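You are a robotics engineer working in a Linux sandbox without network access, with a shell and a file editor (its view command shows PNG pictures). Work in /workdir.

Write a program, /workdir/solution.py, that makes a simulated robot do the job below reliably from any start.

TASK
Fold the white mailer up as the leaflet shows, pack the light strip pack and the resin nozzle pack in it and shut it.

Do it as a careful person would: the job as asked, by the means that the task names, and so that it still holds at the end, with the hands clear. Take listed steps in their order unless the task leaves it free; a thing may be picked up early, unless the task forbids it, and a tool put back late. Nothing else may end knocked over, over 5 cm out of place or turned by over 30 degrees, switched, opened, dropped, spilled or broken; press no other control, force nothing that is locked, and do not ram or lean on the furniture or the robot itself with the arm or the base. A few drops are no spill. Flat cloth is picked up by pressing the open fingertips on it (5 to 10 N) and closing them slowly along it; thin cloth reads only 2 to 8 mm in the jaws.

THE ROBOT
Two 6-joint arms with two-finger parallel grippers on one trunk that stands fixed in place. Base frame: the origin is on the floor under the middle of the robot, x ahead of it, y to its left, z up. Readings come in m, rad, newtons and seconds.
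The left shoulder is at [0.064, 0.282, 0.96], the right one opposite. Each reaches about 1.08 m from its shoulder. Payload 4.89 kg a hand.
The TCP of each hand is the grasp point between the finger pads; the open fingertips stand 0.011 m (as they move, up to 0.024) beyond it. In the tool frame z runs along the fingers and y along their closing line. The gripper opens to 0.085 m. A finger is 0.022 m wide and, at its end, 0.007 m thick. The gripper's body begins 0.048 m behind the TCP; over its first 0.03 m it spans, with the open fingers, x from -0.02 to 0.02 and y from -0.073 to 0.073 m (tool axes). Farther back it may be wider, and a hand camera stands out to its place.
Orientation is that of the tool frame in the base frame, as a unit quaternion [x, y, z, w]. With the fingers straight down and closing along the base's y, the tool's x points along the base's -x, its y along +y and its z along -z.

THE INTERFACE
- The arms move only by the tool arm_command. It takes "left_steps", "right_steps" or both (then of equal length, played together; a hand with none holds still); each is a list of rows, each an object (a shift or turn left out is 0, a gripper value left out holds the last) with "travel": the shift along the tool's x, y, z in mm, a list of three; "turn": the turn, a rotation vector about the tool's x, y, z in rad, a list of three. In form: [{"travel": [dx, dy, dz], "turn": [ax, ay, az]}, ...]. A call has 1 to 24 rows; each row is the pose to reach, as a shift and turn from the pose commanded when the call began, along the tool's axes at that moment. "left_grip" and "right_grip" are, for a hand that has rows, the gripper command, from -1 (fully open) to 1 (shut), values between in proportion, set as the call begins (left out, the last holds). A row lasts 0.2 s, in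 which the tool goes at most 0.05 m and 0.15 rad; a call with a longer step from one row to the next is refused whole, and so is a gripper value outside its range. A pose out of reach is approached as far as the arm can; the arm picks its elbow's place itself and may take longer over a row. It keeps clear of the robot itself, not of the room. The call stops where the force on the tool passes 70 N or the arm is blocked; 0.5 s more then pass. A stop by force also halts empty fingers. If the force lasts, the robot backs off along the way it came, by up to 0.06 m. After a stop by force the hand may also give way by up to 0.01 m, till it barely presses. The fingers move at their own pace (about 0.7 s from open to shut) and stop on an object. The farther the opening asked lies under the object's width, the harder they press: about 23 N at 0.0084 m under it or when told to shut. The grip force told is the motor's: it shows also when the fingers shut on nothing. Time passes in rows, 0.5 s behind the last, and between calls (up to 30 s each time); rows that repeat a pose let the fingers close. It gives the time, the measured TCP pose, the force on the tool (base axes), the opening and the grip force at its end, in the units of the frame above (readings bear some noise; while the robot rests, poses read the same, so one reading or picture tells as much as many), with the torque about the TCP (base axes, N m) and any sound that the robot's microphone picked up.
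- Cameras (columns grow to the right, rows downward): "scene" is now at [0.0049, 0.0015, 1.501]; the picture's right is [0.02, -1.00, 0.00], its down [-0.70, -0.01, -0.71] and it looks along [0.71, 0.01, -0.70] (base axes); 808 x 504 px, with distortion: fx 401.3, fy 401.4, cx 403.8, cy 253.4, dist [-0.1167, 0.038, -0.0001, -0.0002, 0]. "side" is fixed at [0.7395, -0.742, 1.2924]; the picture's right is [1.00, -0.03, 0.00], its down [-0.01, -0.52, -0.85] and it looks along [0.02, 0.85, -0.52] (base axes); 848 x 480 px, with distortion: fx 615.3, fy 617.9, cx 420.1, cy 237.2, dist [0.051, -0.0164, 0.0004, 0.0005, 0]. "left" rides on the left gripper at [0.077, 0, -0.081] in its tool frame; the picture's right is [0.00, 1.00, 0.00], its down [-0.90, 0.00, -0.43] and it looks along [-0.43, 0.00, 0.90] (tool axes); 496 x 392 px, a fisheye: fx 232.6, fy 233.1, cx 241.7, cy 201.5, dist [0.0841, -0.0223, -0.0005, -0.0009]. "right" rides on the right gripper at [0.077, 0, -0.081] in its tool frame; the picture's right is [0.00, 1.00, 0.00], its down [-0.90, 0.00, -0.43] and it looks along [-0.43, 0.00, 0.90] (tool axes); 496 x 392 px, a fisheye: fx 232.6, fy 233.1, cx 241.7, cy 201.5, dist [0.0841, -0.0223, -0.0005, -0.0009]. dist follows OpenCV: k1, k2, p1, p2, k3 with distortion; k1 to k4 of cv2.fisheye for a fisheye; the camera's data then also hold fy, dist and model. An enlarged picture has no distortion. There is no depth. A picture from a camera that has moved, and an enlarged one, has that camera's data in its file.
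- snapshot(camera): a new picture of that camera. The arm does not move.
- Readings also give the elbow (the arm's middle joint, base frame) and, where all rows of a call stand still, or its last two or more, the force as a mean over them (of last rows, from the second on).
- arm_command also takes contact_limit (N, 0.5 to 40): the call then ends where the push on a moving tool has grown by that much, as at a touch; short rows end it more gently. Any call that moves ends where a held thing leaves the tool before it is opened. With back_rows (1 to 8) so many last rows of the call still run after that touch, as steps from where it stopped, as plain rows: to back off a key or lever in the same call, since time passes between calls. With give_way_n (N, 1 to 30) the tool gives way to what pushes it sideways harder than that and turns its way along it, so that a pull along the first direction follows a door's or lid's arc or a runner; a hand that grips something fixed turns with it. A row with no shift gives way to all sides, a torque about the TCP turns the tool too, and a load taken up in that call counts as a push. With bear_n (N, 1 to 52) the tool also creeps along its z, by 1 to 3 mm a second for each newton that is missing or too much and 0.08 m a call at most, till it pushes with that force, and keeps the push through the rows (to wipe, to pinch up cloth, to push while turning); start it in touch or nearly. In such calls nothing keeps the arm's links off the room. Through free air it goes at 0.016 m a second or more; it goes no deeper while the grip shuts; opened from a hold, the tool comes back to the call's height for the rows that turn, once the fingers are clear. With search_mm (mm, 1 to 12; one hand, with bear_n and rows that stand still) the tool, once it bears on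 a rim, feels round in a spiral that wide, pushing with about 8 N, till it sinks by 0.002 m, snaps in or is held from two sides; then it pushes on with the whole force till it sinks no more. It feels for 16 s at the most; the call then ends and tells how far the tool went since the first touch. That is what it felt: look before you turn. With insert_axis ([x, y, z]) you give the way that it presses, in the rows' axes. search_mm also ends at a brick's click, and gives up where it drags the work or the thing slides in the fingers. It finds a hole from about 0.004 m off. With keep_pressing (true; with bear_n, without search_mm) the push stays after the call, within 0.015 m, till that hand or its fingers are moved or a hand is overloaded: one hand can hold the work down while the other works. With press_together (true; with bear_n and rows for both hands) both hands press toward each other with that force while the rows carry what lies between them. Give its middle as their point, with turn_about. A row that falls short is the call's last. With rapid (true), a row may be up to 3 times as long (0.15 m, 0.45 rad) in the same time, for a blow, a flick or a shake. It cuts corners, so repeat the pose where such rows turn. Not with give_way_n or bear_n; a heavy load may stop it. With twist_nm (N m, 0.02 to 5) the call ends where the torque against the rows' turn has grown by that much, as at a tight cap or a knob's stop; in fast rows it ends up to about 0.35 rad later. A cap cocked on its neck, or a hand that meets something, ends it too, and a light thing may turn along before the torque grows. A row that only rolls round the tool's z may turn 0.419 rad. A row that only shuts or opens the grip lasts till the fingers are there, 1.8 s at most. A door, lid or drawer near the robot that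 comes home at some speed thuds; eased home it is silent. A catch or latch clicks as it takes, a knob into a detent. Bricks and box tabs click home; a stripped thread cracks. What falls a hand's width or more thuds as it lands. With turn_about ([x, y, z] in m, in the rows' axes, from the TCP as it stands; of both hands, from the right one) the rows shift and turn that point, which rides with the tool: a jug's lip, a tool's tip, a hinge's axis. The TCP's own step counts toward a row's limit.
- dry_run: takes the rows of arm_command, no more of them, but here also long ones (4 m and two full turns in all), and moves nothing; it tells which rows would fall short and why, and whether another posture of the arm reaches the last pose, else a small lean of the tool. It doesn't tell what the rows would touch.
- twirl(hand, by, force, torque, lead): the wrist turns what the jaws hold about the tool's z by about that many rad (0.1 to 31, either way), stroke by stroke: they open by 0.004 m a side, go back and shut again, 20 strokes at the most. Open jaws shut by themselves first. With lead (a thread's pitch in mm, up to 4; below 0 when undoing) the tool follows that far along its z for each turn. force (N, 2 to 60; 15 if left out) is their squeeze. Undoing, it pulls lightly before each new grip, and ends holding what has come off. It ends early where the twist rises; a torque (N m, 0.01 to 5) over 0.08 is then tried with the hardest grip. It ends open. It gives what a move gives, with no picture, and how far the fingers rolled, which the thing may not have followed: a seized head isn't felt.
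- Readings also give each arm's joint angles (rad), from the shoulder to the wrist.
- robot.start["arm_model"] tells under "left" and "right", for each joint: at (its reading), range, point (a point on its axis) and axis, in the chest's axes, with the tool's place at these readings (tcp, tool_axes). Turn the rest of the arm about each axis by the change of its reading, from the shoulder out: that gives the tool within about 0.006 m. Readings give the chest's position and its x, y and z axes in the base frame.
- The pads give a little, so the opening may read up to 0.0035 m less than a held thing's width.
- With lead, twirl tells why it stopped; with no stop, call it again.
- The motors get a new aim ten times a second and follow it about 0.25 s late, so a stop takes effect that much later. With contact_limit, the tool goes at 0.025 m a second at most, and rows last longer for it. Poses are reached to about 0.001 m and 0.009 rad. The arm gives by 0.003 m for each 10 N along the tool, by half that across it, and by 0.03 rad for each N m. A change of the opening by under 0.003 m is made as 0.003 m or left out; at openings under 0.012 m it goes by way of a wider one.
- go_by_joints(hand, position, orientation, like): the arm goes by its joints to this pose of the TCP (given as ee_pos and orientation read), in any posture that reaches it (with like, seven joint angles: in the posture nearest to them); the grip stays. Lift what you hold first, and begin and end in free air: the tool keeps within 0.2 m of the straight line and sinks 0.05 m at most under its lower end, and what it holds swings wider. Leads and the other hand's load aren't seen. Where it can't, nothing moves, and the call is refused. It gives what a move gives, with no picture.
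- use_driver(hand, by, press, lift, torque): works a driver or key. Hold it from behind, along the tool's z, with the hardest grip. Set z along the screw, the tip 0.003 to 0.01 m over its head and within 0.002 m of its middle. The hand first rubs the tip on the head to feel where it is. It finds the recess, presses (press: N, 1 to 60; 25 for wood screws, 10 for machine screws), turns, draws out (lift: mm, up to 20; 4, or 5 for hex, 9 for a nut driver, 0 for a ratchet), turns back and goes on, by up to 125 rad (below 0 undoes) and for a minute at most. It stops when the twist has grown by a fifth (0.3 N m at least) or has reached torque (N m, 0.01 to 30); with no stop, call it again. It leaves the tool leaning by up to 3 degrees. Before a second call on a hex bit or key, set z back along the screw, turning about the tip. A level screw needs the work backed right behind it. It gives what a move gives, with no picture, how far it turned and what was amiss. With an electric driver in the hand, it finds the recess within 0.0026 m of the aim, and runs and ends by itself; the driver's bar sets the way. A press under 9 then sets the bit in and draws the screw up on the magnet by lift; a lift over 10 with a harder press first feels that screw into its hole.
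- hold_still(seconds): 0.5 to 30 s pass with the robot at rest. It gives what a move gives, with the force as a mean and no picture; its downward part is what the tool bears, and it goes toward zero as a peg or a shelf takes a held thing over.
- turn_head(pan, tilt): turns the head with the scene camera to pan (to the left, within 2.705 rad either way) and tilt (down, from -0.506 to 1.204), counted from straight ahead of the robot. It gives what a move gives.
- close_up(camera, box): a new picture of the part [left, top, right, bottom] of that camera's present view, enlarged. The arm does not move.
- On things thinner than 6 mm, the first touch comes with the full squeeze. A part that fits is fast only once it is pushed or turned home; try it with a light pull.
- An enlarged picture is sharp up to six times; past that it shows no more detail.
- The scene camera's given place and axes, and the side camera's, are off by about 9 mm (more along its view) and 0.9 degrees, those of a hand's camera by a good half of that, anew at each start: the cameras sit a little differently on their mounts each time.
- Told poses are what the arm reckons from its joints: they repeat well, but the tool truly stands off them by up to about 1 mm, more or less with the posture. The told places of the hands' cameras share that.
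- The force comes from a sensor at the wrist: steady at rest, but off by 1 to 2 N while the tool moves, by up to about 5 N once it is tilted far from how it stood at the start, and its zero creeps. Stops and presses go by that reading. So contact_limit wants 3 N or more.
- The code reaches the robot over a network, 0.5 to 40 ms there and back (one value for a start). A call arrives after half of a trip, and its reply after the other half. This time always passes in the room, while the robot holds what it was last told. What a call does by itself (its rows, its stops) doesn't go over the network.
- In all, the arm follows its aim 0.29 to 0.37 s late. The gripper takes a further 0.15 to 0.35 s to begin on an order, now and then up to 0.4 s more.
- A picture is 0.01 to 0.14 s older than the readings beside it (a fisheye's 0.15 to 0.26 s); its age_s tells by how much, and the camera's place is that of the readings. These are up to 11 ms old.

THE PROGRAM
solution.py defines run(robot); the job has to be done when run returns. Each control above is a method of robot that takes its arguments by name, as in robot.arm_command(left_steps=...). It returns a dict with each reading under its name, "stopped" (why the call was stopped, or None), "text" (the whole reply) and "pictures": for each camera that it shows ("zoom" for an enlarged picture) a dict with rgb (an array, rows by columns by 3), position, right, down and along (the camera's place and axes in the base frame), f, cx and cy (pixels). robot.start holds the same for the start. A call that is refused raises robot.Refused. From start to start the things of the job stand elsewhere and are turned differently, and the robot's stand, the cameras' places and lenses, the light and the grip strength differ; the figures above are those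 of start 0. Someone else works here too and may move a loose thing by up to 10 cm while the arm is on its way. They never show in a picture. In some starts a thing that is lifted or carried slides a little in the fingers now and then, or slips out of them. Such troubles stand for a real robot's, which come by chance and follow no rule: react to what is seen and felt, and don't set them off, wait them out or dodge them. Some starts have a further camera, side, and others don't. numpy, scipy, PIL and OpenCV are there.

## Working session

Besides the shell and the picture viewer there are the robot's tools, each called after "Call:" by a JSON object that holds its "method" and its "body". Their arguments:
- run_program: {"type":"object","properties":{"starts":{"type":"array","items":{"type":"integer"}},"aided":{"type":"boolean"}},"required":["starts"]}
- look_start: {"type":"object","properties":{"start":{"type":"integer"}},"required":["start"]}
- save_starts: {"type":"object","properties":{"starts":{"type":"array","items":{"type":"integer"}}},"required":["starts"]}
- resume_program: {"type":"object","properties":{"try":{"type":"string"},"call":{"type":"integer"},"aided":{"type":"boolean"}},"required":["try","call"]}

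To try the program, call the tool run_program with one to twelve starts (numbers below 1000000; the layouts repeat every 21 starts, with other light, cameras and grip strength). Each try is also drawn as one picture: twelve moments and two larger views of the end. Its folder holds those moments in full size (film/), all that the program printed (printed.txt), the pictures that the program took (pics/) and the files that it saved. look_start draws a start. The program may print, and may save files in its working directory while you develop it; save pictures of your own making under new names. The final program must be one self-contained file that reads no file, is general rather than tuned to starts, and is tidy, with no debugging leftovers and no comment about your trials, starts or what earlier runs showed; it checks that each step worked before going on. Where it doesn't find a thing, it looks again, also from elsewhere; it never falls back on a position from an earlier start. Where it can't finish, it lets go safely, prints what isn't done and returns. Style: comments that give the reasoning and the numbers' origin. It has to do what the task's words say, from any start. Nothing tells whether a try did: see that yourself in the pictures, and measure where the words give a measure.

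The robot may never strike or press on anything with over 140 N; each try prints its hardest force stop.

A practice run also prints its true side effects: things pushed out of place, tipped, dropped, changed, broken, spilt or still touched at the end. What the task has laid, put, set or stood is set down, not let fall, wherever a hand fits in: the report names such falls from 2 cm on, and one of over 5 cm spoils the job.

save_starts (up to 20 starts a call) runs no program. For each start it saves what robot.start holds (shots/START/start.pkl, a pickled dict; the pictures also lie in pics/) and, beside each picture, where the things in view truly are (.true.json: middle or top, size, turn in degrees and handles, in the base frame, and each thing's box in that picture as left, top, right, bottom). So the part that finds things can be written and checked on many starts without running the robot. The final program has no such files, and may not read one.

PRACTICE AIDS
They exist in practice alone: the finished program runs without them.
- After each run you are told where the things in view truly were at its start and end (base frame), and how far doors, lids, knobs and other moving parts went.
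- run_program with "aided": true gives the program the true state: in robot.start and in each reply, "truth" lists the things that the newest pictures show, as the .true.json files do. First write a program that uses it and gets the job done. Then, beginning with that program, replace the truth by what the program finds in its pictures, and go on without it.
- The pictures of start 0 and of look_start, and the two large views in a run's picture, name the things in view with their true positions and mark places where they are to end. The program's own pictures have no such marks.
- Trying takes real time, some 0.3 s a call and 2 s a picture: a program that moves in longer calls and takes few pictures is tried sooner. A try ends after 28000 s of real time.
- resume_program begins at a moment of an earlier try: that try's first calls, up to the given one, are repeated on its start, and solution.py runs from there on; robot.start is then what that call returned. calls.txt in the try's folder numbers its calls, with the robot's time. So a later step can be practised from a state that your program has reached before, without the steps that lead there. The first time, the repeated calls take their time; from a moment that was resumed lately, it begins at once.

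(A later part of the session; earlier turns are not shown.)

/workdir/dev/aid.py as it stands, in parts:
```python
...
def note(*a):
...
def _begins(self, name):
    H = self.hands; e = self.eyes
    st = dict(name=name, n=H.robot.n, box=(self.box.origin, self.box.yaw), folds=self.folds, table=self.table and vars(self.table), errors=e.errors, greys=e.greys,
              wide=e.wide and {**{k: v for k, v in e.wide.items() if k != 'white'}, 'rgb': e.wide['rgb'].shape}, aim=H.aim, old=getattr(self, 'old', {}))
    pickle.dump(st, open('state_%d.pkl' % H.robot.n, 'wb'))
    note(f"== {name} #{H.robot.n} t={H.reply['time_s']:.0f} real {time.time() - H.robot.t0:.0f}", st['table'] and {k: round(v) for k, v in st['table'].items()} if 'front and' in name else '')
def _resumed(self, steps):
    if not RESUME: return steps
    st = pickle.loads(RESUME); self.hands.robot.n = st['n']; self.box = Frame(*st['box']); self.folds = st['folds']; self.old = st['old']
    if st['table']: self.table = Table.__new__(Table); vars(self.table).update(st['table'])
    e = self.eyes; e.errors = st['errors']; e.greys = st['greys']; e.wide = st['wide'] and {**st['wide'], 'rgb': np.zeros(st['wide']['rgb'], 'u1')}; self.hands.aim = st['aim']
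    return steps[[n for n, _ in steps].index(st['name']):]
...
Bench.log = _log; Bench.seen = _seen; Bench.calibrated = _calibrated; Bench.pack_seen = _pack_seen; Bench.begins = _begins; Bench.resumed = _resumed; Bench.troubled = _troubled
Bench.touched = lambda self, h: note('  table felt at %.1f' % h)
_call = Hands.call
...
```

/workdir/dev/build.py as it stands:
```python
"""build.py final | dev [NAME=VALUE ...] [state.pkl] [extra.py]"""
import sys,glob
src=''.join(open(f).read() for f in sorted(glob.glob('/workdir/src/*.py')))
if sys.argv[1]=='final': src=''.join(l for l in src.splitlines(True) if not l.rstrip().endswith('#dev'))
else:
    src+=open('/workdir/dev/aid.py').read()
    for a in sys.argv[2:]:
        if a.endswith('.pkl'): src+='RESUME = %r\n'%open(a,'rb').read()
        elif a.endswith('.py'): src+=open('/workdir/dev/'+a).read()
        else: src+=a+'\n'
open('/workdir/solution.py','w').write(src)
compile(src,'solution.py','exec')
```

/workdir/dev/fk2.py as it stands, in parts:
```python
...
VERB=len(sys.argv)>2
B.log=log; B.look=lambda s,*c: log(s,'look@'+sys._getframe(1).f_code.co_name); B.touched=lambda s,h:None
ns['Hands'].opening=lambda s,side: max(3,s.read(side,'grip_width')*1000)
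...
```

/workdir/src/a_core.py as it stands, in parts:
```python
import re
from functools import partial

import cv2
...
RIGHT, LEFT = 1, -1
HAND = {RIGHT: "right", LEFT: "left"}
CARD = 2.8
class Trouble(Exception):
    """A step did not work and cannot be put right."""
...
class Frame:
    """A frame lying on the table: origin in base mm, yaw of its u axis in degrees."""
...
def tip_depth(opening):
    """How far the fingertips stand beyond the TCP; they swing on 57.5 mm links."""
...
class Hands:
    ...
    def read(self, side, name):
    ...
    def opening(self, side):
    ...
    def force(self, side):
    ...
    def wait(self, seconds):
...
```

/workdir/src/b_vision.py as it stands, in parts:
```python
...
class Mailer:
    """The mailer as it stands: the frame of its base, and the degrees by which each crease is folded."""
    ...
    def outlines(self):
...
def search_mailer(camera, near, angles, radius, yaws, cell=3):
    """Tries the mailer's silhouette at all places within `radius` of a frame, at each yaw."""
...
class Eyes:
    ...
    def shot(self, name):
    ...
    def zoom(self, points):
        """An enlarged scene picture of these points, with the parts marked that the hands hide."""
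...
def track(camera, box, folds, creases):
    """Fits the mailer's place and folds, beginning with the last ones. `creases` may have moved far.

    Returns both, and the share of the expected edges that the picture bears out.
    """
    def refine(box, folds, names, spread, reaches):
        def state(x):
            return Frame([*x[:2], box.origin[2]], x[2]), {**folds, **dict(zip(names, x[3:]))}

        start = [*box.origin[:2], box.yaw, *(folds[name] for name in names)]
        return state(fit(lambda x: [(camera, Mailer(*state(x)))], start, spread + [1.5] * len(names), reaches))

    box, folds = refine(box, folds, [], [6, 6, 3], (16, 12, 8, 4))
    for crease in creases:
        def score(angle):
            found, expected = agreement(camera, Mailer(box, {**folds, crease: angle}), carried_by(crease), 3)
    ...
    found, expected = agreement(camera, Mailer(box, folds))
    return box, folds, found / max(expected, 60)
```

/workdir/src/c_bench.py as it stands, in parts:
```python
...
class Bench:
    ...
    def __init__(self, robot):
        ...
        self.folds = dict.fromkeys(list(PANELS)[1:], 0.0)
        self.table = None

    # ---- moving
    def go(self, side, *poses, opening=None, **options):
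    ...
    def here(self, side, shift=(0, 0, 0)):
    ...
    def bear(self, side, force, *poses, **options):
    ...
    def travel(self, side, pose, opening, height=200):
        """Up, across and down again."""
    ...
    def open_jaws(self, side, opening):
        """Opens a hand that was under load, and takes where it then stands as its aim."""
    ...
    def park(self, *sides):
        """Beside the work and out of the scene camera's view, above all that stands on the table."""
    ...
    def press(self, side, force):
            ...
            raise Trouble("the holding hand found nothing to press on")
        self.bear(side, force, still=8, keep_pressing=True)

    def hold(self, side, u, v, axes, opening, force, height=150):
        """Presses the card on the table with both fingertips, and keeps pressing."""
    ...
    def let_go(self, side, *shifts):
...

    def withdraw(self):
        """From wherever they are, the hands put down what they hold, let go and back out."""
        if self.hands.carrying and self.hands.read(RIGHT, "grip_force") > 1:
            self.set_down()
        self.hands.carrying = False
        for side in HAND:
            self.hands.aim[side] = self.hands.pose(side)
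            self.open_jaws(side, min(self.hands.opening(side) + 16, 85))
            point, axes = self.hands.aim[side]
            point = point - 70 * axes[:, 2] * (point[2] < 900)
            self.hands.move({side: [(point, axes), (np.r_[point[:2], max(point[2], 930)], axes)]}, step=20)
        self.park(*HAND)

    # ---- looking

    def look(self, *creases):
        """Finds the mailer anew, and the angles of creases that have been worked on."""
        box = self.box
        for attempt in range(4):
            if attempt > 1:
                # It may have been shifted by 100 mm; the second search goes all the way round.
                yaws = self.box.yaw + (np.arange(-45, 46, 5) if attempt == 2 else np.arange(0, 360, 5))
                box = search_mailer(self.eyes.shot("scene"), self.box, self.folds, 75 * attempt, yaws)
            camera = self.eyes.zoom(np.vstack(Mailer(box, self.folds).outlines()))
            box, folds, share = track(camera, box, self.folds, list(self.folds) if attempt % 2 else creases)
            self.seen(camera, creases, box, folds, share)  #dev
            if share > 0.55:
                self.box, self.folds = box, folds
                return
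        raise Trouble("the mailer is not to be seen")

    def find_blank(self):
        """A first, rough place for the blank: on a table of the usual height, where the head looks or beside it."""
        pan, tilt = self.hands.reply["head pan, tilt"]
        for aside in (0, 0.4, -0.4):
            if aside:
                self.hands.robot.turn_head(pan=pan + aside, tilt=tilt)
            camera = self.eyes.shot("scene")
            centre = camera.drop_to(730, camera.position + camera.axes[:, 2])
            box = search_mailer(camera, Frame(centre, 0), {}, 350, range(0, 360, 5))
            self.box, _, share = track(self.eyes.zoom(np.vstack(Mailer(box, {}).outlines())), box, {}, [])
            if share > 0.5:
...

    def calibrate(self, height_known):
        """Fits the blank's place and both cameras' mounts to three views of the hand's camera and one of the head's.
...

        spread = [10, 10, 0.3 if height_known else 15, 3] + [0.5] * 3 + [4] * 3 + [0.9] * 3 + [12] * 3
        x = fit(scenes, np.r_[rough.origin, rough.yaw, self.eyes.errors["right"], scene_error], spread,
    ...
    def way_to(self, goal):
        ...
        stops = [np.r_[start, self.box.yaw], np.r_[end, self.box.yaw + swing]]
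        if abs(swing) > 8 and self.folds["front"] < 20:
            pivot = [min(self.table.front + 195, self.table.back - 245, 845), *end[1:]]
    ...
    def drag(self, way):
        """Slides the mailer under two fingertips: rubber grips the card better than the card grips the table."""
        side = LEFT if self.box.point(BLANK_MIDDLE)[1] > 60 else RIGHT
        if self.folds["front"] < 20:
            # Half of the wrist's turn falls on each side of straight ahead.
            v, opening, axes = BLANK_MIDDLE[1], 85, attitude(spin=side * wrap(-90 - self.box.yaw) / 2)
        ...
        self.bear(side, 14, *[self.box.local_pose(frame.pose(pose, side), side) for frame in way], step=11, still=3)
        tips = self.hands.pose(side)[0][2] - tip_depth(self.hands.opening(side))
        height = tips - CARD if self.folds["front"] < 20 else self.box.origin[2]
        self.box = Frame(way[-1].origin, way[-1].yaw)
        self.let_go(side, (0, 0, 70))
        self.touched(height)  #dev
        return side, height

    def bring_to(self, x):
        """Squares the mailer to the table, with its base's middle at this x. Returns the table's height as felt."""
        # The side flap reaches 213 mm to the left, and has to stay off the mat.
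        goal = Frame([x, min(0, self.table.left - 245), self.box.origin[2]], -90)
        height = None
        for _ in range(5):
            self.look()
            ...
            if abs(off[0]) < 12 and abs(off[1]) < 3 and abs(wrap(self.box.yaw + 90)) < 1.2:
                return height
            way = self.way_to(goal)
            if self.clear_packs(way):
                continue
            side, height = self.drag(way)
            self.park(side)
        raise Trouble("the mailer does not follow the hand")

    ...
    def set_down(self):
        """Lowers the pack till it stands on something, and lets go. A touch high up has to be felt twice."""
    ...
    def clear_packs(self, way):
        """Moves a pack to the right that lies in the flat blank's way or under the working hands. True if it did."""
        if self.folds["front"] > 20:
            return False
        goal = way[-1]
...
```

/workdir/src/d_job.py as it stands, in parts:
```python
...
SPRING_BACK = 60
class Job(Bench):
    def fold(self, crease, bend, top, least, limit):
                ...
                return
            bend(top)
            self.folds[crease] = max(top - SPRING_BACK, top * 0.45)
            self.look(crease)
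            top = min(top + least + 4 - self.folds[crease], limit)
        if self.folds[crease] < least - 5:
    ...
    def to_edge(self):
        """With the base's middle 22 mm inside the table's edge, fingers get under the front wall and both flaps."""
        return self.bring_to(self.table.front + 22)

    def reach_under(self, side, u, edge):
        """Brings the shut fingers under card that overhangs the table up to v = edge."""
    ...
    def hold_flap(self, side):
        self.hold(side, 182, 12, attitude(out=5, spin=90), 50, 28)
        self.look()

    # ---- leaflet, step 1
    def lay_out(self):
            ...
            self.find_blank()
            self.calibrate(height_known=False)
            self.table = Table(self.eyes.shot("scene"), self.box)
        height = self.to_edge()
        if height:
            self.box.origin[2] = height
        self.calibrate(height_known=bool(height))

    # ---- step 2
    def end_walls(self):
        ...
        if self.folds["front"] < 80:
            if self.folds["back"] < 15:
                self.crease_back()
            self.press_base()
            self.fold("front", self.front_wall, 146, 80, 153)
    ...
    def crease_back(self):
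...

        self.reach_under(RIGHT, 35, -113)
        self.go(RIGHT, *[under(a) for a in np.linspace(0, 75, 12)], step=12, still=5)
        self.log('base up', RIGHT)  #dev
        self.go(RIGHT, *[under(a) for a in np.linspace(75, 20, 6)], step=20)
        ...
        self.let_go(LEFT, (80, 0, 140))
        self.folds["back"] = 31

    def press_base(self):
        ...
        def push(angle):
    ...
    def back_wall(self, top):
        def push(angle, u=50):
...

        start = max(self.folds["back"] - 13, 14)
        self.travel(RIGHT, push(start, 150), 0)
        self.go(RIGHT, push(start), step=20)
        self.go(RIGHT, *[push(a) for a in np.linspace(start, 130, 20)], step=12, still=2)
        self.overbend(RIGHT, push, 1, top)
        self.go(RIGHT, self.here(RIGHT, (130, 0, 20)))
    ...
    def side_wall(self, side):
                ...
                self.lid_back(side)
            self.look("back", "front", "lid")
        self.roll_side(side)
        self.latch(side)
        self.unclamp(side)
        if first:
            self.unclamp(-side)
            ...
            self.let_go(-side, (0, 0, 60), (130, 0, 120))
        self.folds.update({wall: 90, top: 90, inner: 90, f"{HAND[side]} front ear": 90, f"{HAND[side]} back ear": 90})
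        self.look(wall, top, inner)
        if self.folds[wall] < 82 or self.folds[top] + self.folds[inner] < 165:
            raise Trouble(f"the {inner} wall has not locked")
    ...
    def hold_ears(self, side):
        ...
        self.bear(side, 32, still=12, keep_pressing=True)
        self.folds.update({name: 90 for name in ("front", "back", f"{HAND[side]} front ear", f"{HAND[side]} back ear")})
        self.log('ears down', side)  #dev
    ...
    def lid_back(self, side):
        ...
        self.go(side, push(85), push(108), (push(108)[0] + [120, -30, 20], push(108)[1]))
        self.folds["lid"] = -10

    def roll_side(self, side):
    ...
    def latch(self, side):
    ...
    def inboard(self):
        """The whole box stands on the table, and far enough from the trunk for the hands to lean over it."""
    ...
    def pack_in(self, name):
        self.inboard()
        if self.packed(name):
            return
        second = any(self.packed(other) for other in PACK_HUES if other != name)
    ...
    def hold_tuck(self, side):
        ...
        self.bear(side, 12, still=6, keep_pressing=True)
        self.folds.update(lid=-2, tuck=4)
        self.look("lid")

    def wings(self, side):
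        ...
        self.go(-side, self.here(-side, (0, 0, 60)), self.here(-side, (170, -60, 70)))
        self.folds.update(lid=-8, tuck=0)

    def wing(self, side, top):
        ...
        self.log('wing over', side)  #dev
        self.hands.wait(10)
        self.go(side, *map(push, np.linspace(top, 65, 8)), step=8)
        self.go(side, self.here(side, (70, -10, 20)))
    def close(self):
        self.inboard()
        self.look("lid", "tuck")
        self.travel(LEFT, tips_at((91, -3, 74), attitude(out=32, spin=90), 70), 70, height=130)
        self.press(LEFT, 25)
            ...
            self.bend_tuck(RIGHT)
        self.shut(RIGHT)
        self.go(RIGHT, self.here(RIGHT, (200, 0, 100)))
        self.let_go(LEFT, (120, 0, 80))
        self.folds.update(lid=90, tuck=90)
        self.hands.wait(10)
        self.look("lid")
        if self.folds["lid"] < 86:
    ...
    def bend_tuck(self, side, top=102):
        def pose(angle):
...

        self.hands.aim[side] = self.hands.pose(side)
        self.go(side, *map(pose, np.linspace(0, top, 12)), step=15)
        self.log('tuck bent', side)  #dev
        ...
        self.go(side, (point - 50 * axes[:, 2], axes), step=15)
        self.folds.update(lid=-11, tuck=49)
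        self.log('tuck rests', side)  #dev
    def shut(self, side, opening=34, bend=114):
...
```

```bash
cd /workdir; python3 - <<'E'
p='src/c_bench.py'; s=open(p).read()
a=s.index("    def withdraw(self):"); b=s.index("    def find_blank(self):")
s=s[:a]+'''    def withdraw(self):
        """From wherever they are, the hands put down what they hold, let go and back out along their fingers."""
        hands = self.hands
        hands.aim = {side: hands.pose(side) for side in HAND}
        if hands.carrying and hands.read(RIGHT, "grip_force") > 1:
            with suppress(Trouble):
                self.set_down()
        hands.carrying = False
        # The hand that holds the card down goes last, or the other would push the mailer away.
        for side in sorted(HAND, key=lambda side: hands.force(side)[2]):
            with suppress(Trouble):
                self.open_jaws(side, min(hands.opening(side) + 16, 85))
                point, axes = self.here(side)
                if point[0] < 400:
                    point = point - 70 * axes[:, 2]
                    self.go(side, (point, axes), (np.r_[point[:2], max(point[2], 200)], axes), step=20)
        with suppress(Trouble):
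            self.park(*HAND)

    # ---- looking

    def look(self, *creases):
        """Finds the mailer anew, and the angles of the creases named and of those bent since the last look."""
        creases = [crease for crease in self.folds if crease in creases or crease in self.unsure]
        box, results = self.box, []
        for reach, swing in ((0, 0), (150, 45), (200, 180)):
            if reach:
                yaws = self.box.yaw + np.arange(-swing, swing, 5)
                box = search_mailer(self.eyes.shot("scene"), self.box, self.folds, reach, yaws)
            camera = self.eyes.zoom(np.vstack(Mailer(box, self.folds).outlines()))
            results.append(track(camera, box, self.folds, creases))
            if results[-1][0] < 0.8 and 5 < self.folds["back"] < 50:
                # Half creased, the blank may have tipped over on its lid, with the base in the air.
                results.append(track(camera, box, {**self.folds, "base": self.folds["back"]}, creases))
            share, found, folds = max(results, key=lambda result: result[0])
            self.seen(camera, creases, found, folds, share)  #dev
            if share > 0.8 or share > 0.6 and reach:
                self.box, self.folds, self.unsure = found, {crease: folds[crease] for crease in self.folds}, set()
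                return
        raise Trouble("the mailer is not to be seen")

    def expect(self, **folds):
        """Notes where creases should come to rest. The next look measures them."""
        folds = {crease.replace("_", " "): angle for crease, angle in folds.items()}
        self.folds.update(folds)
        self.unsure.update(folds)

    def flat(self):
        return self.folds["front"] < 20 and self.folds["back"] < 8

'''+s[b:]
s=s.replace('''    def expect(self, **folds):
        """Notes where creases should come to rest. The next look measures them."""
        folds = {crease.replace("_", " "): angle for crease, angle in folds.items()}
''','''    def expect(self, folds):
        """Notes where creases should come to rest. The next look measures them."""
''')
s=s.replace('''        self.table = None
''','''        self.unsure = set()
        self.table = None
''')
s=s.replace("self.box, _, share = track(","share, self.box, _ = track(")
s=s.replace('''if abs(swing) > 8 and self.folds["front"] < 20:''','''if abs(swing) > 8 and self.flat():''')
s=s.replace('''        if self.folds["front"] < 20:
            # Half''','''        if self.flat():
            # Half''')
s=s.replace('''tips - CARD if self.folds["front"] < 20 else self.box.origin[2]''','''tips - CARD''')
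s=s.replace('''        if self.folds["front"] > 20:
            return False''','''        if not self.flat():
            return False''')
s=s.replace('''        self.hands.aim[side] = self.hands.pose(side)
        if shifts:''','''        self.hands.aim[side] = self.hands.pose(side)
        if shifts:''')
s=s.replace('''        self.bear(side, force, still=8, keep_pressing=True)
''','''        self.bear(side, force, still=8, keep_pressing=True)
        self.touched(self.hands.pose(side), self.hands.opening(side))  #dev
''')
s=s.replace('''        tips = self.hands.pose(side)[0][2] - tip_depth(self.hands.opening(side))
        height = tips - CARD
        self.box = Frame(way[-1].origin, way[-1].yaw)
        self.let_go(side, (0, 0, 70))
        self.touched(height)  #dev
        return side, height
''','''        self.box = way[-1]
        self.let_go(side, (0, 0, 70))
        self.park(side)
''')
s=s.replace(''' Returns the table's height as felt."""''','"""').replace('''        height = None
        for _ in range(5):''','''        for _ in range(7):''').replace("                return height\n","                return\n")
s=s.replace('''            if self.clear_packs(way):
                continue
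            side, height = self.drag(way)
            self.park(side)
''','''            if not self.clear_packs(way):
                self.drag(way)
''')
s=s.replace("def calibrate(self, height_known):","def calibrate(self):").replace("0.3 if height_known else 15","15")
open(p,'w').write(s)

p='src/b_vision.py'; s=open(p).read()
s=s.replace("    Returns both, and the share of the expected edges that the picture bears out.","    Returns the share of the expected edges that the picture bears out, the place and the folds.")
s=s.replace("    return box, folds, found / max(expected, 60)","    return found / max(expected, 60), box, folds")
open(p,'w').write(s)

p='src/a_core.py'; s=open(p).read()
s=s.replace("import re\n","import re\nfrom contextlib import suppress\n")
open(p,'w').write(s)

p='src/d_job.py'; s=open(p).read()
s=s.replace('''            bend(top)
            self.folds[crease] = max(top - SPRING_BACK, top * 0.45)
            self.look(crease)
''','''            self.expect({crease: max(top - SPRING_BACK, top * 0.45)})
            bend(top)
            self.look()
''')
s=s.replace('''            self.calibrate(height_known=False)
''','''            self.calibrate()
''').replace('''        height = self.to_edge()
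        if height:
            self.box.origin[2] = height
        self.calibrate(height_known=bool(height))
''','''        self.to_edge()
        self.calibrate()
''').replace("        return self.bring_to(self.table.front + 22)","        self.bring_to(self.table.front + 22)")
s=s.replace('''        self.reach_under(RIGHT, 35, -113)
''','''        self.reach_under(RIGHT, 35, -113)
        self.expect({"back": 31})
''').replace('''        self.folds["back"] = 31
''','')
s=s.replace('''        start = max(self.folds["back"] - 13, 14)
        self.travel(RIGHT, push(start, 150), 0)
        self.go(RIGHT, push(start), step=20)
        self.go(RIGHT, *[push(a) for a in np.linspace(start, 130, 20)], step=12, still=2)
''','''        self.travel(RIGHT, push(16, 150), 0)
        self.go(RIGHT, push(16), step=20)
        self.go(RIGHT, *map(push, np.linspace(16, 130, 20)), step=12, still=2)
''')
s=s.replace('''            if self.folds["back"] < 15:
                self.crease_back()
''','''            if self.folds["back"] < 22 and self.folds["front"] < 20:
                self.crease_back()
''')
s=s.replace('''        self.roll_side(side)
        self.latch(side)
''','''        self.roll_side(side)
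        self.expect({wall: 90, top: 90, inner: 90, f"{HAND[side]} front ear": 90, f"{HAND[side]} back ear": 90})
        self.latch(side)
''').replace('''        self.folds.update({wall: 90, top: 90, inner: 90, f"{HAND[side]} front ear": 90, f"{HAND[side]} back ear": 90})
        self.look(wall, top, inner)
''','''        self.look()
''')
s=s.replace('''        self.folds.update({name: 90 for name in ("front", "back", f"{HAND[side]} front ear", f"{HAND[side]} back ear")})''','''        self.expect({name: 90 for name in ("front", "back", f"{HAND[side]} front ear", f"{HAND[side]} back ear")})''')
s=s.replace('''            self.look("back", "front", "lid")''','''            self.look()''').replace('''        self.folds["lid"] = -10''','''        self.expect({"lid": -10})''')
s=s.replace('''        self.folds.update(lid=-2, tuck=4)
        self.look("lid")''','''        self.expect({"lid": -2, "tuck": 4})
        self.look()''').replace('''self.folds.update(lid=-8, tuck=0)''','''self.expect({"lid": -8, "tuck": 0})''')
s=s.replace('''        self.inboard()
        self.look("lid")
''','''        self.inboard()
''').replace('''        self.look("lid", "tuck")
''','').replace('''        self.folds.update(lid=90, tuck=90)
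        self.hands.wait(10)
        self.look("lid")''','''        self.hands.wait(10)
        self.look()''').replace('''        self.shut(RIGHT)
''','''        self.expect({"lid": 90, "tuck": 90})
        self.shut(RIGHT)
''').replace('''self.folds.update(lid=-11, tuck=49)''','''self.expect({"lid": -11, "tuck": 49})''')
open(p,'w').write(s)

p='dev/aid.py'; s=open(p).read()
s=s.replace("Bench.touched = lambda self, h: note('  table felt at %.1f' % h)","Bench.touched = lambda self, p, w: note('  felt %.1f w%.0f' % ((p[0] + p[1] @ [0, 0, tip_depth(w)])[2] - CARD, w))")
s=s.replace("folds=self.folds, table","folds=self.folds, unsure=self.unsure, table").replace("self.folds = st['folds'];","self.folds = st['folds']; self.unsure = st.get('unsure', set());")
open(p,'w').write(s)
E
sed -i 's/B.touched=lambda s,h:None/B.touched=lambda *a:None/' dev/fk2.py; python3 dev/fk2.py "((690,0),)"; python3 dev/build.py dev
```

```text
FRONT 690 0
  touch                  gap   23 err  0.1 lim 1.07 sing 0.97
```

Call:
{"method": "run_program", "body": {"starts": [7,11], "aided": true}}

```text
start 7: the program ran to its end; ended at 469 s after 308 calls; force stops 0; side effects: none; picture: runs/041_start7/film.png
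truly, at the start (base frame, m): white mailer middle [0.8, -0.012, 0.731], turned 42.0 degrees; light strip pack middle [0.811, -0.276, 0.738], turned 71.0 degrees; white mailer inside top [0.798, -0.009, 0.733], turned 42.0 degrees; resin nozzle pack middle [0.986, -0.298, 0.738], turned 64.0 degrees; white mailer tuck flap middle [0.637, 0.169, 0.731], turned to -0.0 degrees (shut 90.0, open 0.0); white mailer left lid wing middle [0.616, 0.045, 0.731], turned to 0.0 degrees (shut 90.0, open 0.0); white mailer lid middle [0.689, 0.111, 0.731], turned to -0.0 degrees (shut 90.0, open 0.0); white mailer left back ear middle [0.665, -0.024, 0.731], turned to 0.0 degrees (shut 90.0, open 0.0); white mailer left inner wall middle [0.664, -0.135, 0.731], turned to 0.0 degrees (shut 90.0, open 0.0); white mailer back wall middle [0.744, 0.05, 0.731], turned to -0.0 degrees (shut 90.0, open 0.0); white mailer right lid wing middle [0.762, 0.177, 0.731], turned to 0.0 degrees (shut 90.0, open 0.0); white mailer left wall top middle [0.688, -0.113, 0.731], turned to 0.0 degrees (shut 90.0, open 0.0); white mailer left front ear middle [0.775, -0.146, 0.731], turned to -0.0 degrees (shut 90.0, open 0.0); white mailer left outer wall middle [0.713, -0.091, 0.731], turned to -0.0 degrees (shut 90.0, open 0.0); white mailer right back ear middle [0.826, 0.122, 0.731], turned to 0.0 degrees (shut 90.0, open 0.0); white paint jar cap middle [0.48, -0.71, 0.707], turned -105.0 degrees
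truly, at the end (base frame, m): white mailer middle [0.66, -0.033, 0.732], turned -1.0 degrees; light strip pack middle [0.808, -0.291, 0.738], turned 0.0 degrees; white mailer inside top [0.66, -0.029, 0.733], turned -1.0 degrees; resin nozzle pack middle [0.986, -0.298, 0.738], turned 64.0 degrees; water bottle middle [0.36, -0.7, 0.976], turned -180.0 degrees; blue polish bottle middle [0.67, 0.725, 0.767], turned -90.0 degrees; white paint jar middle [0.48, -0.71, 0.69], turned -105.0 degrees; duster middle [0.836, 0.466, 0.746], its own corners [[0.791, 0.57, 0.733], [0.886, 0.51, 0.733], [0.779, 0.372, 0.733], [0.861, 0.462, 0.747]], 27% lying open; white mailer tuck flap middle [0.665, 0.21, 0.732], turned to 0.0 degrees (shut 90.0, open 0.0); white mailer left lid wing middle [0.565, 0.135, 0.732], turned to 0.1 degrees (shut 90.0, open 0.0)
truly, parts that move: white mailer tuck flap turns from 90 (shut) to 0 (open) degrees: -0 at the start, -0 to -0 on the way, 0 at the end; white mailer left lid wing turns from 90 (shut) to 0 (open) degrees: 0 at the start, 0 to 0.1 on the way, 0.1 at the end; white mailer lid turns from 90 (shut) to 0 (open) degrees: -0 at the start, -0 to -0 on the way, 0 at the end; white mailer left back ear turns from 90 (shut) to 0 (open) degrees: 0 at the start, 0 to 0.2 on the way, 0.2 at the end; white mailer left inner wall turns from 90 (shut) to 0 (open) degrees: 0 at the start, 0 to 0 on the way, -0 at the end; white mailer back wall turns from 90 (shut) to 0 (open) degrees: -0 at the start, -0 to -0 on the way, -0 at the end; white mailer right lid wing turns from 90 (shut) to 0 (open) degrees: 0 at the start, 0 to 0.1 on the way, 0.1 at the end; white mailer left wall top turns from 90 (shut) to 0 (open) degrees: 0 at the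 start, 0 to 0 on the way, -0 at the end
While trying to lay the blank at the table's edge: the mailer does not follow the hand.
While trying to lay the blank at the table's edge: the mailer does not follow the hand.

start 11: the program ran to its end; ended at 109 s after 85 calls; force stops 0; side effects: mailer on the floor; picture: runs/041_start11/film.png
truly, at the start (base frame, m): white mailer middle [0.86, 0.031, 0.731], turned 114.0 degrees; light strip pack middle [0.78, -0.272, 0.738], turned 107.0 degrees; white mailer inside top [0.856, 0.03, 0.733], turned 114.0 degrees; resin nozzle pack middle [0.993, -0.312, 0.738], turned 27.0 degrees; white mailer right inner wall middle [0.784, 0.198, 0.731], turned to 0.0 degrees (shut 90.0, open 0.0); white mailer right wall top middle [0.797, 0.169, 0.731], turned to 0.0 degrees (shut 90.0, open 0.0); white mailer right back ear middle [0.74, 0.096, 0.731], turned to 0.0 degrees (shut 90.0, open 0.0); white mailer right outer wall middle [0.811, 0.139, 0.731], turned to -0.0 degrees (shut 90.0, open 0.0); white mailer right lid wing middle [0.668, 0.052, 0.731], turned to 0.0 degrees (shut 90.0, open 0.0); white mailer right front ear middle [0.89, 0.164, 0.731], turned to -0.0 degrees (shut 90.0, open 0.0); white mailer back wall middle [0.784, -0.003, 0.731], turned to -0.0 degrees (shut 90.0, open 0.0); white mailer lid middle [0.709, -0.037, 0.731], turned to -0.0 degrees (shut 90.0, open 0.0); white mailer left lid wing middle [0.749, -0.127, 0.731], turned to 0.0 degrees (shut 90.0, open 0.0); white mailer tuck flap middle [0.638, -0.07, 0.731], turned to -0.0 degrees (shut 90.0, open 0.0); white mailer front wall middle [0.935, 0.066, 0.731], turned to 0.0 degrees (shut 90.0, open 0.0); white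 mailer left back ear middle [0.83, -0.102, 0.731], turned to 0.0 degrees (shut 90.0, open 0.0)
truly, at the end (base frame, m): white mailer middle [0.459, -0.03, 0.002], turned 56.0 degrees; light strip pack middle [0.781, -0.29, 0.738], turned -180.0 degrees; white mailer inside top [0.462, -0.032, 0.0], turned 56.0 degrees; resin nozzle pack middle [0.993, -0.312, 0.738], turned 27.0 degrees; water bottle middle [0.46, -0.7, 0.976], turned 180.0 degrees; white paint jar middle [0.58, -0.71, 0.69], turned -105.0 degrees; blue polish bottle middle [0.77, 0.725, 0.767], turned -90.0 degrees; paint drawer middle [0.42, -0.757, 0.698], slid to 0.0 (shut 0.0, open 0.33)
truly, parts that move: white mailer right inner wall turns from 90 (shut) to 0 (open) degrees: 0 at the start, 0 to 0 on the way, 0 at the end; white mailer right wall top turns from 90 (shut) to 0 (open) degrees: 0 at the start, 0 to 0 on the way, -0 at the end; white mailer right back ear turns from 90 (shut) to 0 (open) degrees: 0 at the start, 0 to 0.1 on the way, 0.1 at the end; white mailer right outer wall turns from 90 (shut) to 0 (open) degrees: -0 at the start, -0 to -0 on the way, 0 at the end; white mailer right lid wing turns from 90 (shut) to 0 (open) degrees: 0 at the start, 0 to 0 on the way, 0 at the end; white mailer right front ear turns from 90 (shut) to 0 (open) degrees: -0 at the start, -0 to -0 on the way, 0 at the end; white mailer back wall turns from 90 (shut) to 0 (open) degrees: -0 at the start, -0.1 to -0 on the way, -0.1 at the end; white mailer lid turns from 90 (shut) to 0 (open) degrees: -0 at the start, -0 to -0 on the way, 0 at the end
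While trying to lay the blank at the table's edge: the mailer is not to be seen.
While trying to lay the blank at the table's edge: the mailer is not to be seen.
```

```bash
cd /workdir; ls runs | tail; wc -l src/*.py; cat runs/041_start7/full.log | head -80
```

```text
037_start11
037_start14
037_start4
037_start8
037_start9
038_start6
039_start6
040_start6
041_start11
041_start7
  197 src/a_core.py
  403 src/b_vision.py
  342 src/c_bench.py
  457 src/d_job.py
 1399 total
== lay the blank at the table's edge #0 t=0 real 0 
  look #15 0.99 moved [0 0] -0.1 | box [-1 -1  1] -0 t0  | 
  calibrated [799.4 -10.9 732.8  43. ] [0.21, 0.6, -0.77, -5.19, -0.78, -4.16, -0.13, -0.68, -0.4, 12.19, -4.96, 2.77] ['0.94', '0.90', '0.98', '0.99']  box [ 0 -1 -2] -1 t0 
  look #17 0.99 moved [0 0] -0.0 | box [ 0 -1 -2] -1 t0  | 
  light strip pack #24 true [-172. -202.    5.] -62 t0 ['1.9 [-168.1 -199.8] -61']
  grip 47.9 7.7: #28 t=34 [-165 -198    9] F [0 0 0] w48 box [ 0 -1 -2] -1 t0 
  look #35 0.99 moved [0 0] -0.0 | box [ 0 -1 -2] -1 t0  | 
  look #41 0.90 moved [0 0] 0.0 | box [ 0 -1 -2] -1 t0  | 
  felt 730.1 w86
  look #51 0.07 moved [-2 -1] 0.9 | box [27 93 -1] 126 t0  | 
  look #53 0.09 moved [-40 -13] -10.2 | box [ 44 115  -1] 137 t0  | 
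  look #55 0.99 moved [24 92] 128.1 | box [ 0  0 -1] -1 t0  | 
  look #61 0.96 moved [0 0] 0.0 | box [ 1  0 -1] -1 t0  | 
  felt 730.1 w86
  look #72 0.07 moved [-1 -5] 2.3 | box [32 79 -1] 120 t0  | 
  look #74 0.08 moved [-45 -25] -14.3 | box [ 45 114  -1] 136 t0  | 
  look #76 0.99 moved [27 75] 123.2 | box [ 0  0 -1] -1 t0  | 
  look #82 0.95 moved [0 0] -0.0 | box [ 0  0 -1] -1 t0  | 
  felt 729.9 w86
  look #93 0.06 moved [ 7 -4] 3.1 | box [26 70 -1] 115 t0  | 
  look #95 0.10 moved [-51 -23] -21.9 | box [ 40 114  -1] 140 t0  | 
  look #97 0.99 moved [29 68] 118.6 | box [ 0  0 -1] -1 t0  | 
  look #103 0.95 moved [0 0] -0.0 | box [ 0  0 -1] -1 t0  | 
  felt 730.0 w86
  look #114 0.09 moved [10 -3] 3.2 | box [23 65 -1] 112 t0  | 
  look #116 0.11 moved [-52 -23] -16.4 | box [ 53 106  -1] 131 t0  | 
  look #118 0.99 moved [30 63] 115.5 | box [ 0  1 -1] -0 t0  | 
  look #124 0.95 moved [0 0] -0.0 | box [ 0  0 -1] -0 t0  | 
  felt 730.0 w86
  look #135 0.08 moved [3 0] 0.5 | box [27 63 -1] 110 t0  | 
  look #137 0.11 moved [-58 -17] -20.3 | box [ 54 105  -1] 131 t0  | 
  look #139 0.99 moved [29 63] 112.1 | box [ 0  0 -1] -1 t0  | 
  look #145 0.94 moved [0 0] -0.0 | box [ 0  0 -1] -1 t0  | 
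  felt 729.9 w86
TROUBLE the mailer does not follow the hand ['lay_out:987', 'to_edge:967', 'bring_to:830']
  trouble: #156 t=241 [491 -73 246] F [0 1 0] w85 box [31 61 -1] 108 t0 
== lay the blank at the table's edge #159 t=245 real 346 
  look #161 0.08 moved [-3  0] 0.6 | box [34 61 -1] 107 t0  | 
  look #163 0.10 moved [-65 -12] -32.6 | box [ 41 114  -1] 141 t0  | 
  look #165 0.99 moved [32 61] 108.6 | box [ 0  0 -1] -1 t0  | 
  look #171 0.94 moved [0 0] -0.0 | box [ 0  1 -1] -1 t0  | 
  felt 730.2 w86
  look #182 0.08 moved [-6  2] -2.3 | box [33 61 -2] 106 t0  | 
  look #184 0.11 moved [-64  -8] -26.4 | box [ 53 105  -2] 130 t0  | 
  look #186 0.99 moved [31 62] 105.3 | box [ 0  1 -2] -1 t0  | 
  look #192 0.95 moved [0 0] -0.0 | box [ 0  1 -2] -1 t0  | 
  felt 730.1 w86
  look #203 0.09 moved [-2 -4] 0.1 | box [33 60 -1] 102 t0  | 
  look #205 0.10 moved [-71  -7] -39.7 | box [ 39 114  -1] 142 t0  | 
  look #207 0.99 moved [32 56] 102.5 | box [ 0  1 -1] -1 t0  | 
  look #213 0.95 moved [0 0] -0.0 | box [ 0  1 -1] -1 t0  | 
  felt 730.1 w86
  look #224 0.11 moved [ 4 -3] 2.9 | box [32 54 -1] 96 t0  | 
  look #226 0.11 moved [ 4 -3] 2.9 | box [32 54 -1] 96 t0  | 
  look #228 0.99 moved [34 52] 100.0 | box [ 0  1 -1] -1 t0  | 
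  look #234 0.95 moved [0 0] -0.0 | box [ 0  1 -1] -1 t0  | 
  felt 729.9 w86
  look #245 0.10 moved [ 1 -4] -0.3 | box [32 55 -1] 97 t0  | 
  look #247 0.10 moved [ 1 -4] -0.3 | box [32 55 -1] 97 t0  | 
  look #249 0.99 moved [34 51] 97.5 | box [ 0  1 -1] -0 t0  | 
  look #255 0.95 moved [0 0] -0.0 | box [ 0  1 -1] -0 t0  | 
  felt 730.2 w86
  look #266 0.13 moved [ 6 -8] 2.2 | box [30 58 -1] 92 t0  | 
  look #268 0.13 moved [ 6 -8] 2.2 | box [30 58 -1] 92 t0  | 
  look #270 0.99 moved [34 51] 94.9 | box [ 0  0 -1] -1 t0  | 
  look #276 0.97 moved [0 0] -0.0 | box [ 1  0 -1] -1 t0  | 
  felt 730.0 w86
  look #287 0.12 moved [ 3 -9] -0.1 | box [30 57 -2] 92 t0  | 
  look #289 0.12 moved [ 3 -9] -0.1 | box [30 57 -2] 92 t0  | 
  look #291 0.99 moved [34 48] 92.5 | box [ 0  1 -2] -0 t0  | 
  look #297 0.97 moved [0 0] 0.0 | box [ 0  1 -2] -0 t0  | 
  felt 730.2 w86
TROUBLE the mailer does not follow the hand ['lay_out:987', 'to_edge:967', 'bring_to:830']
  trouble: #308 t=469 [489 -74 247] F [0 0 0] w85 box [33 47 -1] 89 t0 
END #308 real 704
```

```bash
cd /workdir; cat src/a_core.py
```

```text
import re
from contextlib import suppress
from functools import partial

import cv2
import numpy as np
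from scipy.optimize import least_squares
from scipy.spatial import cKDTree
from scipy.spatial.transform import Rotation

U, V, Z = np.eye(3)
RIGHT, LEFT = 1, -1
HAND = {RIGHT: "right", LEFT: "left"}
CARD = 2.8


class Trouble(Exception):
    """A step did not work and cannot be put right."""


def unit(v):
    return np.asarray(v, float) / np.linalg.norm(v)


def turn(axis, degrees):
    return Rotation.from_rotvec(unit(axis) * np.radians(degrees)).as_matrix()


def rotvec(matrix):
    return Rotation.from_matrix(matrix).as_rotvec()


def cos_sin(degrees):
    return np.cos(np.radians(degrees)), np.sin(np.radians(degrees))


def wrap(degrees, period=360):
    return (degrees + period / 2) % period - period / 2


def between(a, b, t):
    """The pose a fraction t of the way from pose a to pose b."""
    swing = Rotation.from_rotvec(rotvec(a[1].T @ b[1]) * t).as_matrix()
    return a[0] + (b[0] - a[0]) * t, a[1] @ swing


class Frame:
    """A frame lying on the table: origin in base mm, yaw of its u axis in degrees."""

    def __init__(self, origin, yaw):
        self.origin = np.array(origin, float)
        self.yaw = yaw
        self.axes = turn(Z, yaw)

    def point(self, local):
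        return self.origin + np.asarray(local, float) @ self.axes.T

    def local(self, point):
        return (np.asarray(point, float) - self.origin) @ self.axes

    def near(self, other, mm, degrees):
        return np.linalg.norm((self.origin - other.origin)[:2]) < mm and abs(wrap(self.yaw - other.yaw)) < degrees

    def pose(self, local, side):
        """Poses are written for the right hand; the left hand gets their mirror image."""
        mirror = np.diag([side, 1, 1])
        return self.point(mirror @ local[0]), self.axes @ mirror @ local[1] @ np.diag([1, side, 1])

    def local_pose(self, pose, side):
        mirror = np.diag([side, 1, 1])
        return mirror @ self.local(pose[0]), mirror @ self.axes.T @ pose[1] @ np.diag([1, side, 1])


def attitude(out=0, back=0, spin=0):
    """Tool axes. At zero the fingers point down and close along u, the camera faces the robot.

    The hand spins about the vertical (camera outward), then leans back (+v) and outward (+u).
    """
    return turn(V, out) @ turn(U, -back) @ turn(Z, spin) @ np.column_stack([-V, -U, -Z])


def tip_depth(opening):
    """How far the fingertips stand beyond the TCP; they swing on 57.5 mm links."""
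    return np.sqrt(57.5 ** 2 - (opening / 2 - 5.6) ** 2) - 33.2


def tips_at(point, axes, opening=0, across=0):
    """The pose that puts the fingertips' middle (or a point `across` from it) at `point`."""
    return np.asarray(point, float) - axes @ [0, across, tip_depth(opening)], axes


def fingertip(opening):
    """Corners of the pad and its backing, measured from the middle between the fingertips.

    Shut, both fingers count as one; open, only the inboard finger does the work.
    """
    half = np.array([(i * x, opening / 2 + y, z) for i in (1, -1)
                     for x, y, z in ((11, 0, 0), (11, 6.5, 0), (7.5, 10, -6), (7.5, 12.5, -10))])
    return half if opening else np.vstack([half, half * [1, -1, 1]])


def touching(point, push, axes, opening=0):
    """The pose in which the fingertip, pushing along `push`, meets the card at `point`.

    `point` lies in the card's mid-plane. The leading corners are averaged softly, so that
    the pose does not jump where one corner takes over from another.
    """
    corners = fingertip(opening) @ axes.T
    lead = corners @ push
    weights = np.exp((lead - lead.max()) / 2)
    contact = weights @ corners / weights.sum()
    return tips_at(point - contact - push * (lead.max() - contact @ push + CARD / 2), axes, opening)


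class Hands:
    """Moves both hands through poses given in the base frame (mm)."""

    def __init__(self, robot):
        self.robot = robot
        self.reply = robot.start
        self.clicks = 0
        self.carrying = False
        self.aim = {side: self.pose(side) for side in HAND}

    def read(self, side, name):
        return self.reply[f"{HAND[side]}_{name}"]

    def pose(self, side):
        return (np.array(self.read(side, "ee_pos")) * 1000,
                Rotation.from_quat(self.read(side, "orientation")).as_matrix())

    def opening(self, side):
        return self.read(side, "grip_width") * 1000

    def force(self, side):
        return np.array(self.reply.get(f"{HAND[side]}_mean force", self.read(side, "ft_force")))

    def wait(self, seconds):
        self.reply = self.robot.hold_still(seconds=seconds)

    def call(self, rows, openings, options):
        """One arm_command. Returns why it stopped, or None."""
        arguments = dict(options)
        for side, poses in rows.items():
            origin, axes = self.aim[side]
            # While a hand bears down, the robot finds the height by itself.
            free = [1, 1, "bear_n" not in options]
            arguments[f"{HAND[side]}_steps"] = [
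                {"travel": (axes.T @ ((p - origin) * free)).tolist(), "turn": rotvec(axes.T @ r).tolist()}
                for p, r in poses]
            if side in openings:
                arguments[f"{HAND[side]}_grip"] = float(np.clip(1 - openings[side] / 42.5, -1, 1))
        self.reply = self.robot.arm_command(**arguments)
        self.clicks += len(re.findall("click", "".join(re.findall("heard:.*", self.reply["text"]))))
        why = self.reply["stopped"] or ("out of reach" if "out of reach" in self.reply["text"] else None)
        for side, poses in rows.items():
            if why and "row's line" in why:
                row = int(re.search(r"row (\d+)", why).group(1))
                a, b = ([self.aim[side]] + poses)[row - 1:row + 1]
                way = b[0] - a[0]
                along = (self.pose(side)[0] - a[0]) @ way / max(way @ way, 1e-9)
                self.aim[side] = a[0] + along * way, between(a, b, np.clip(along, 0, 1))[1]
            elif why:
                self.aim[side] = self.pose(side)
            elif "bear_n" in options:
                self.aim[side] = np.r_[poses[-1][0][:2], self.pose(side)[0][2]], poses[-1][1]
            else:
                self.aim[side] = poses[-1]
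        return why

    def move(self, ways, openings=None, step=40, still=0, **options):
        """Runs the hands through their waypoints together. True if a contact_limit ended it."""
        rows = {side: [] for side in ways}
        last = {side: self.aim[side] for side in ways}
        for i in range(max(map(len, ways.values()))):
            goal = {side: way[min(i, len(way) - 1)] for side, way in ways.items()}
            count = 1 + int(max(max(np.linalg.norm(goal[side][0] - last[side][0]) / step,
                                    np.linalg.norm(rotvec(last[side][1].T @ goal[side][1])) / 0.13)
                                for side in ways))
            for side in ways:
                rows[side] += [between(last[side], goal[side], (k + 1) / count) for k in range(count)]
            last = goal
        rows = {side: poses + poses[-1:] * still for side, poses in rows.items()}
        while any(rows.values()):
            why = self.call({side: poses[:24] for side, poses in rows.items()}, openings or {}, options)
            done = 24
            if why and "as much as was asked" in why:
                return True
            if why and "left the tool" in why and not self.carrying:
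                # Letting go of card that was only pressed on is reported in this way, too.
                done = int(re.search(r"row (\d+)", why).group(1))
                rest = {side: poses[done - 1:] for side, poses in rows.items()}
                return self.move(rest, openings, step + 1, **options)
            if why:
                raise Trouble(f"a hand was stopped ({why})")
            rows = {side: poses[done:] for side, poses in rows.items()}
        return False
```

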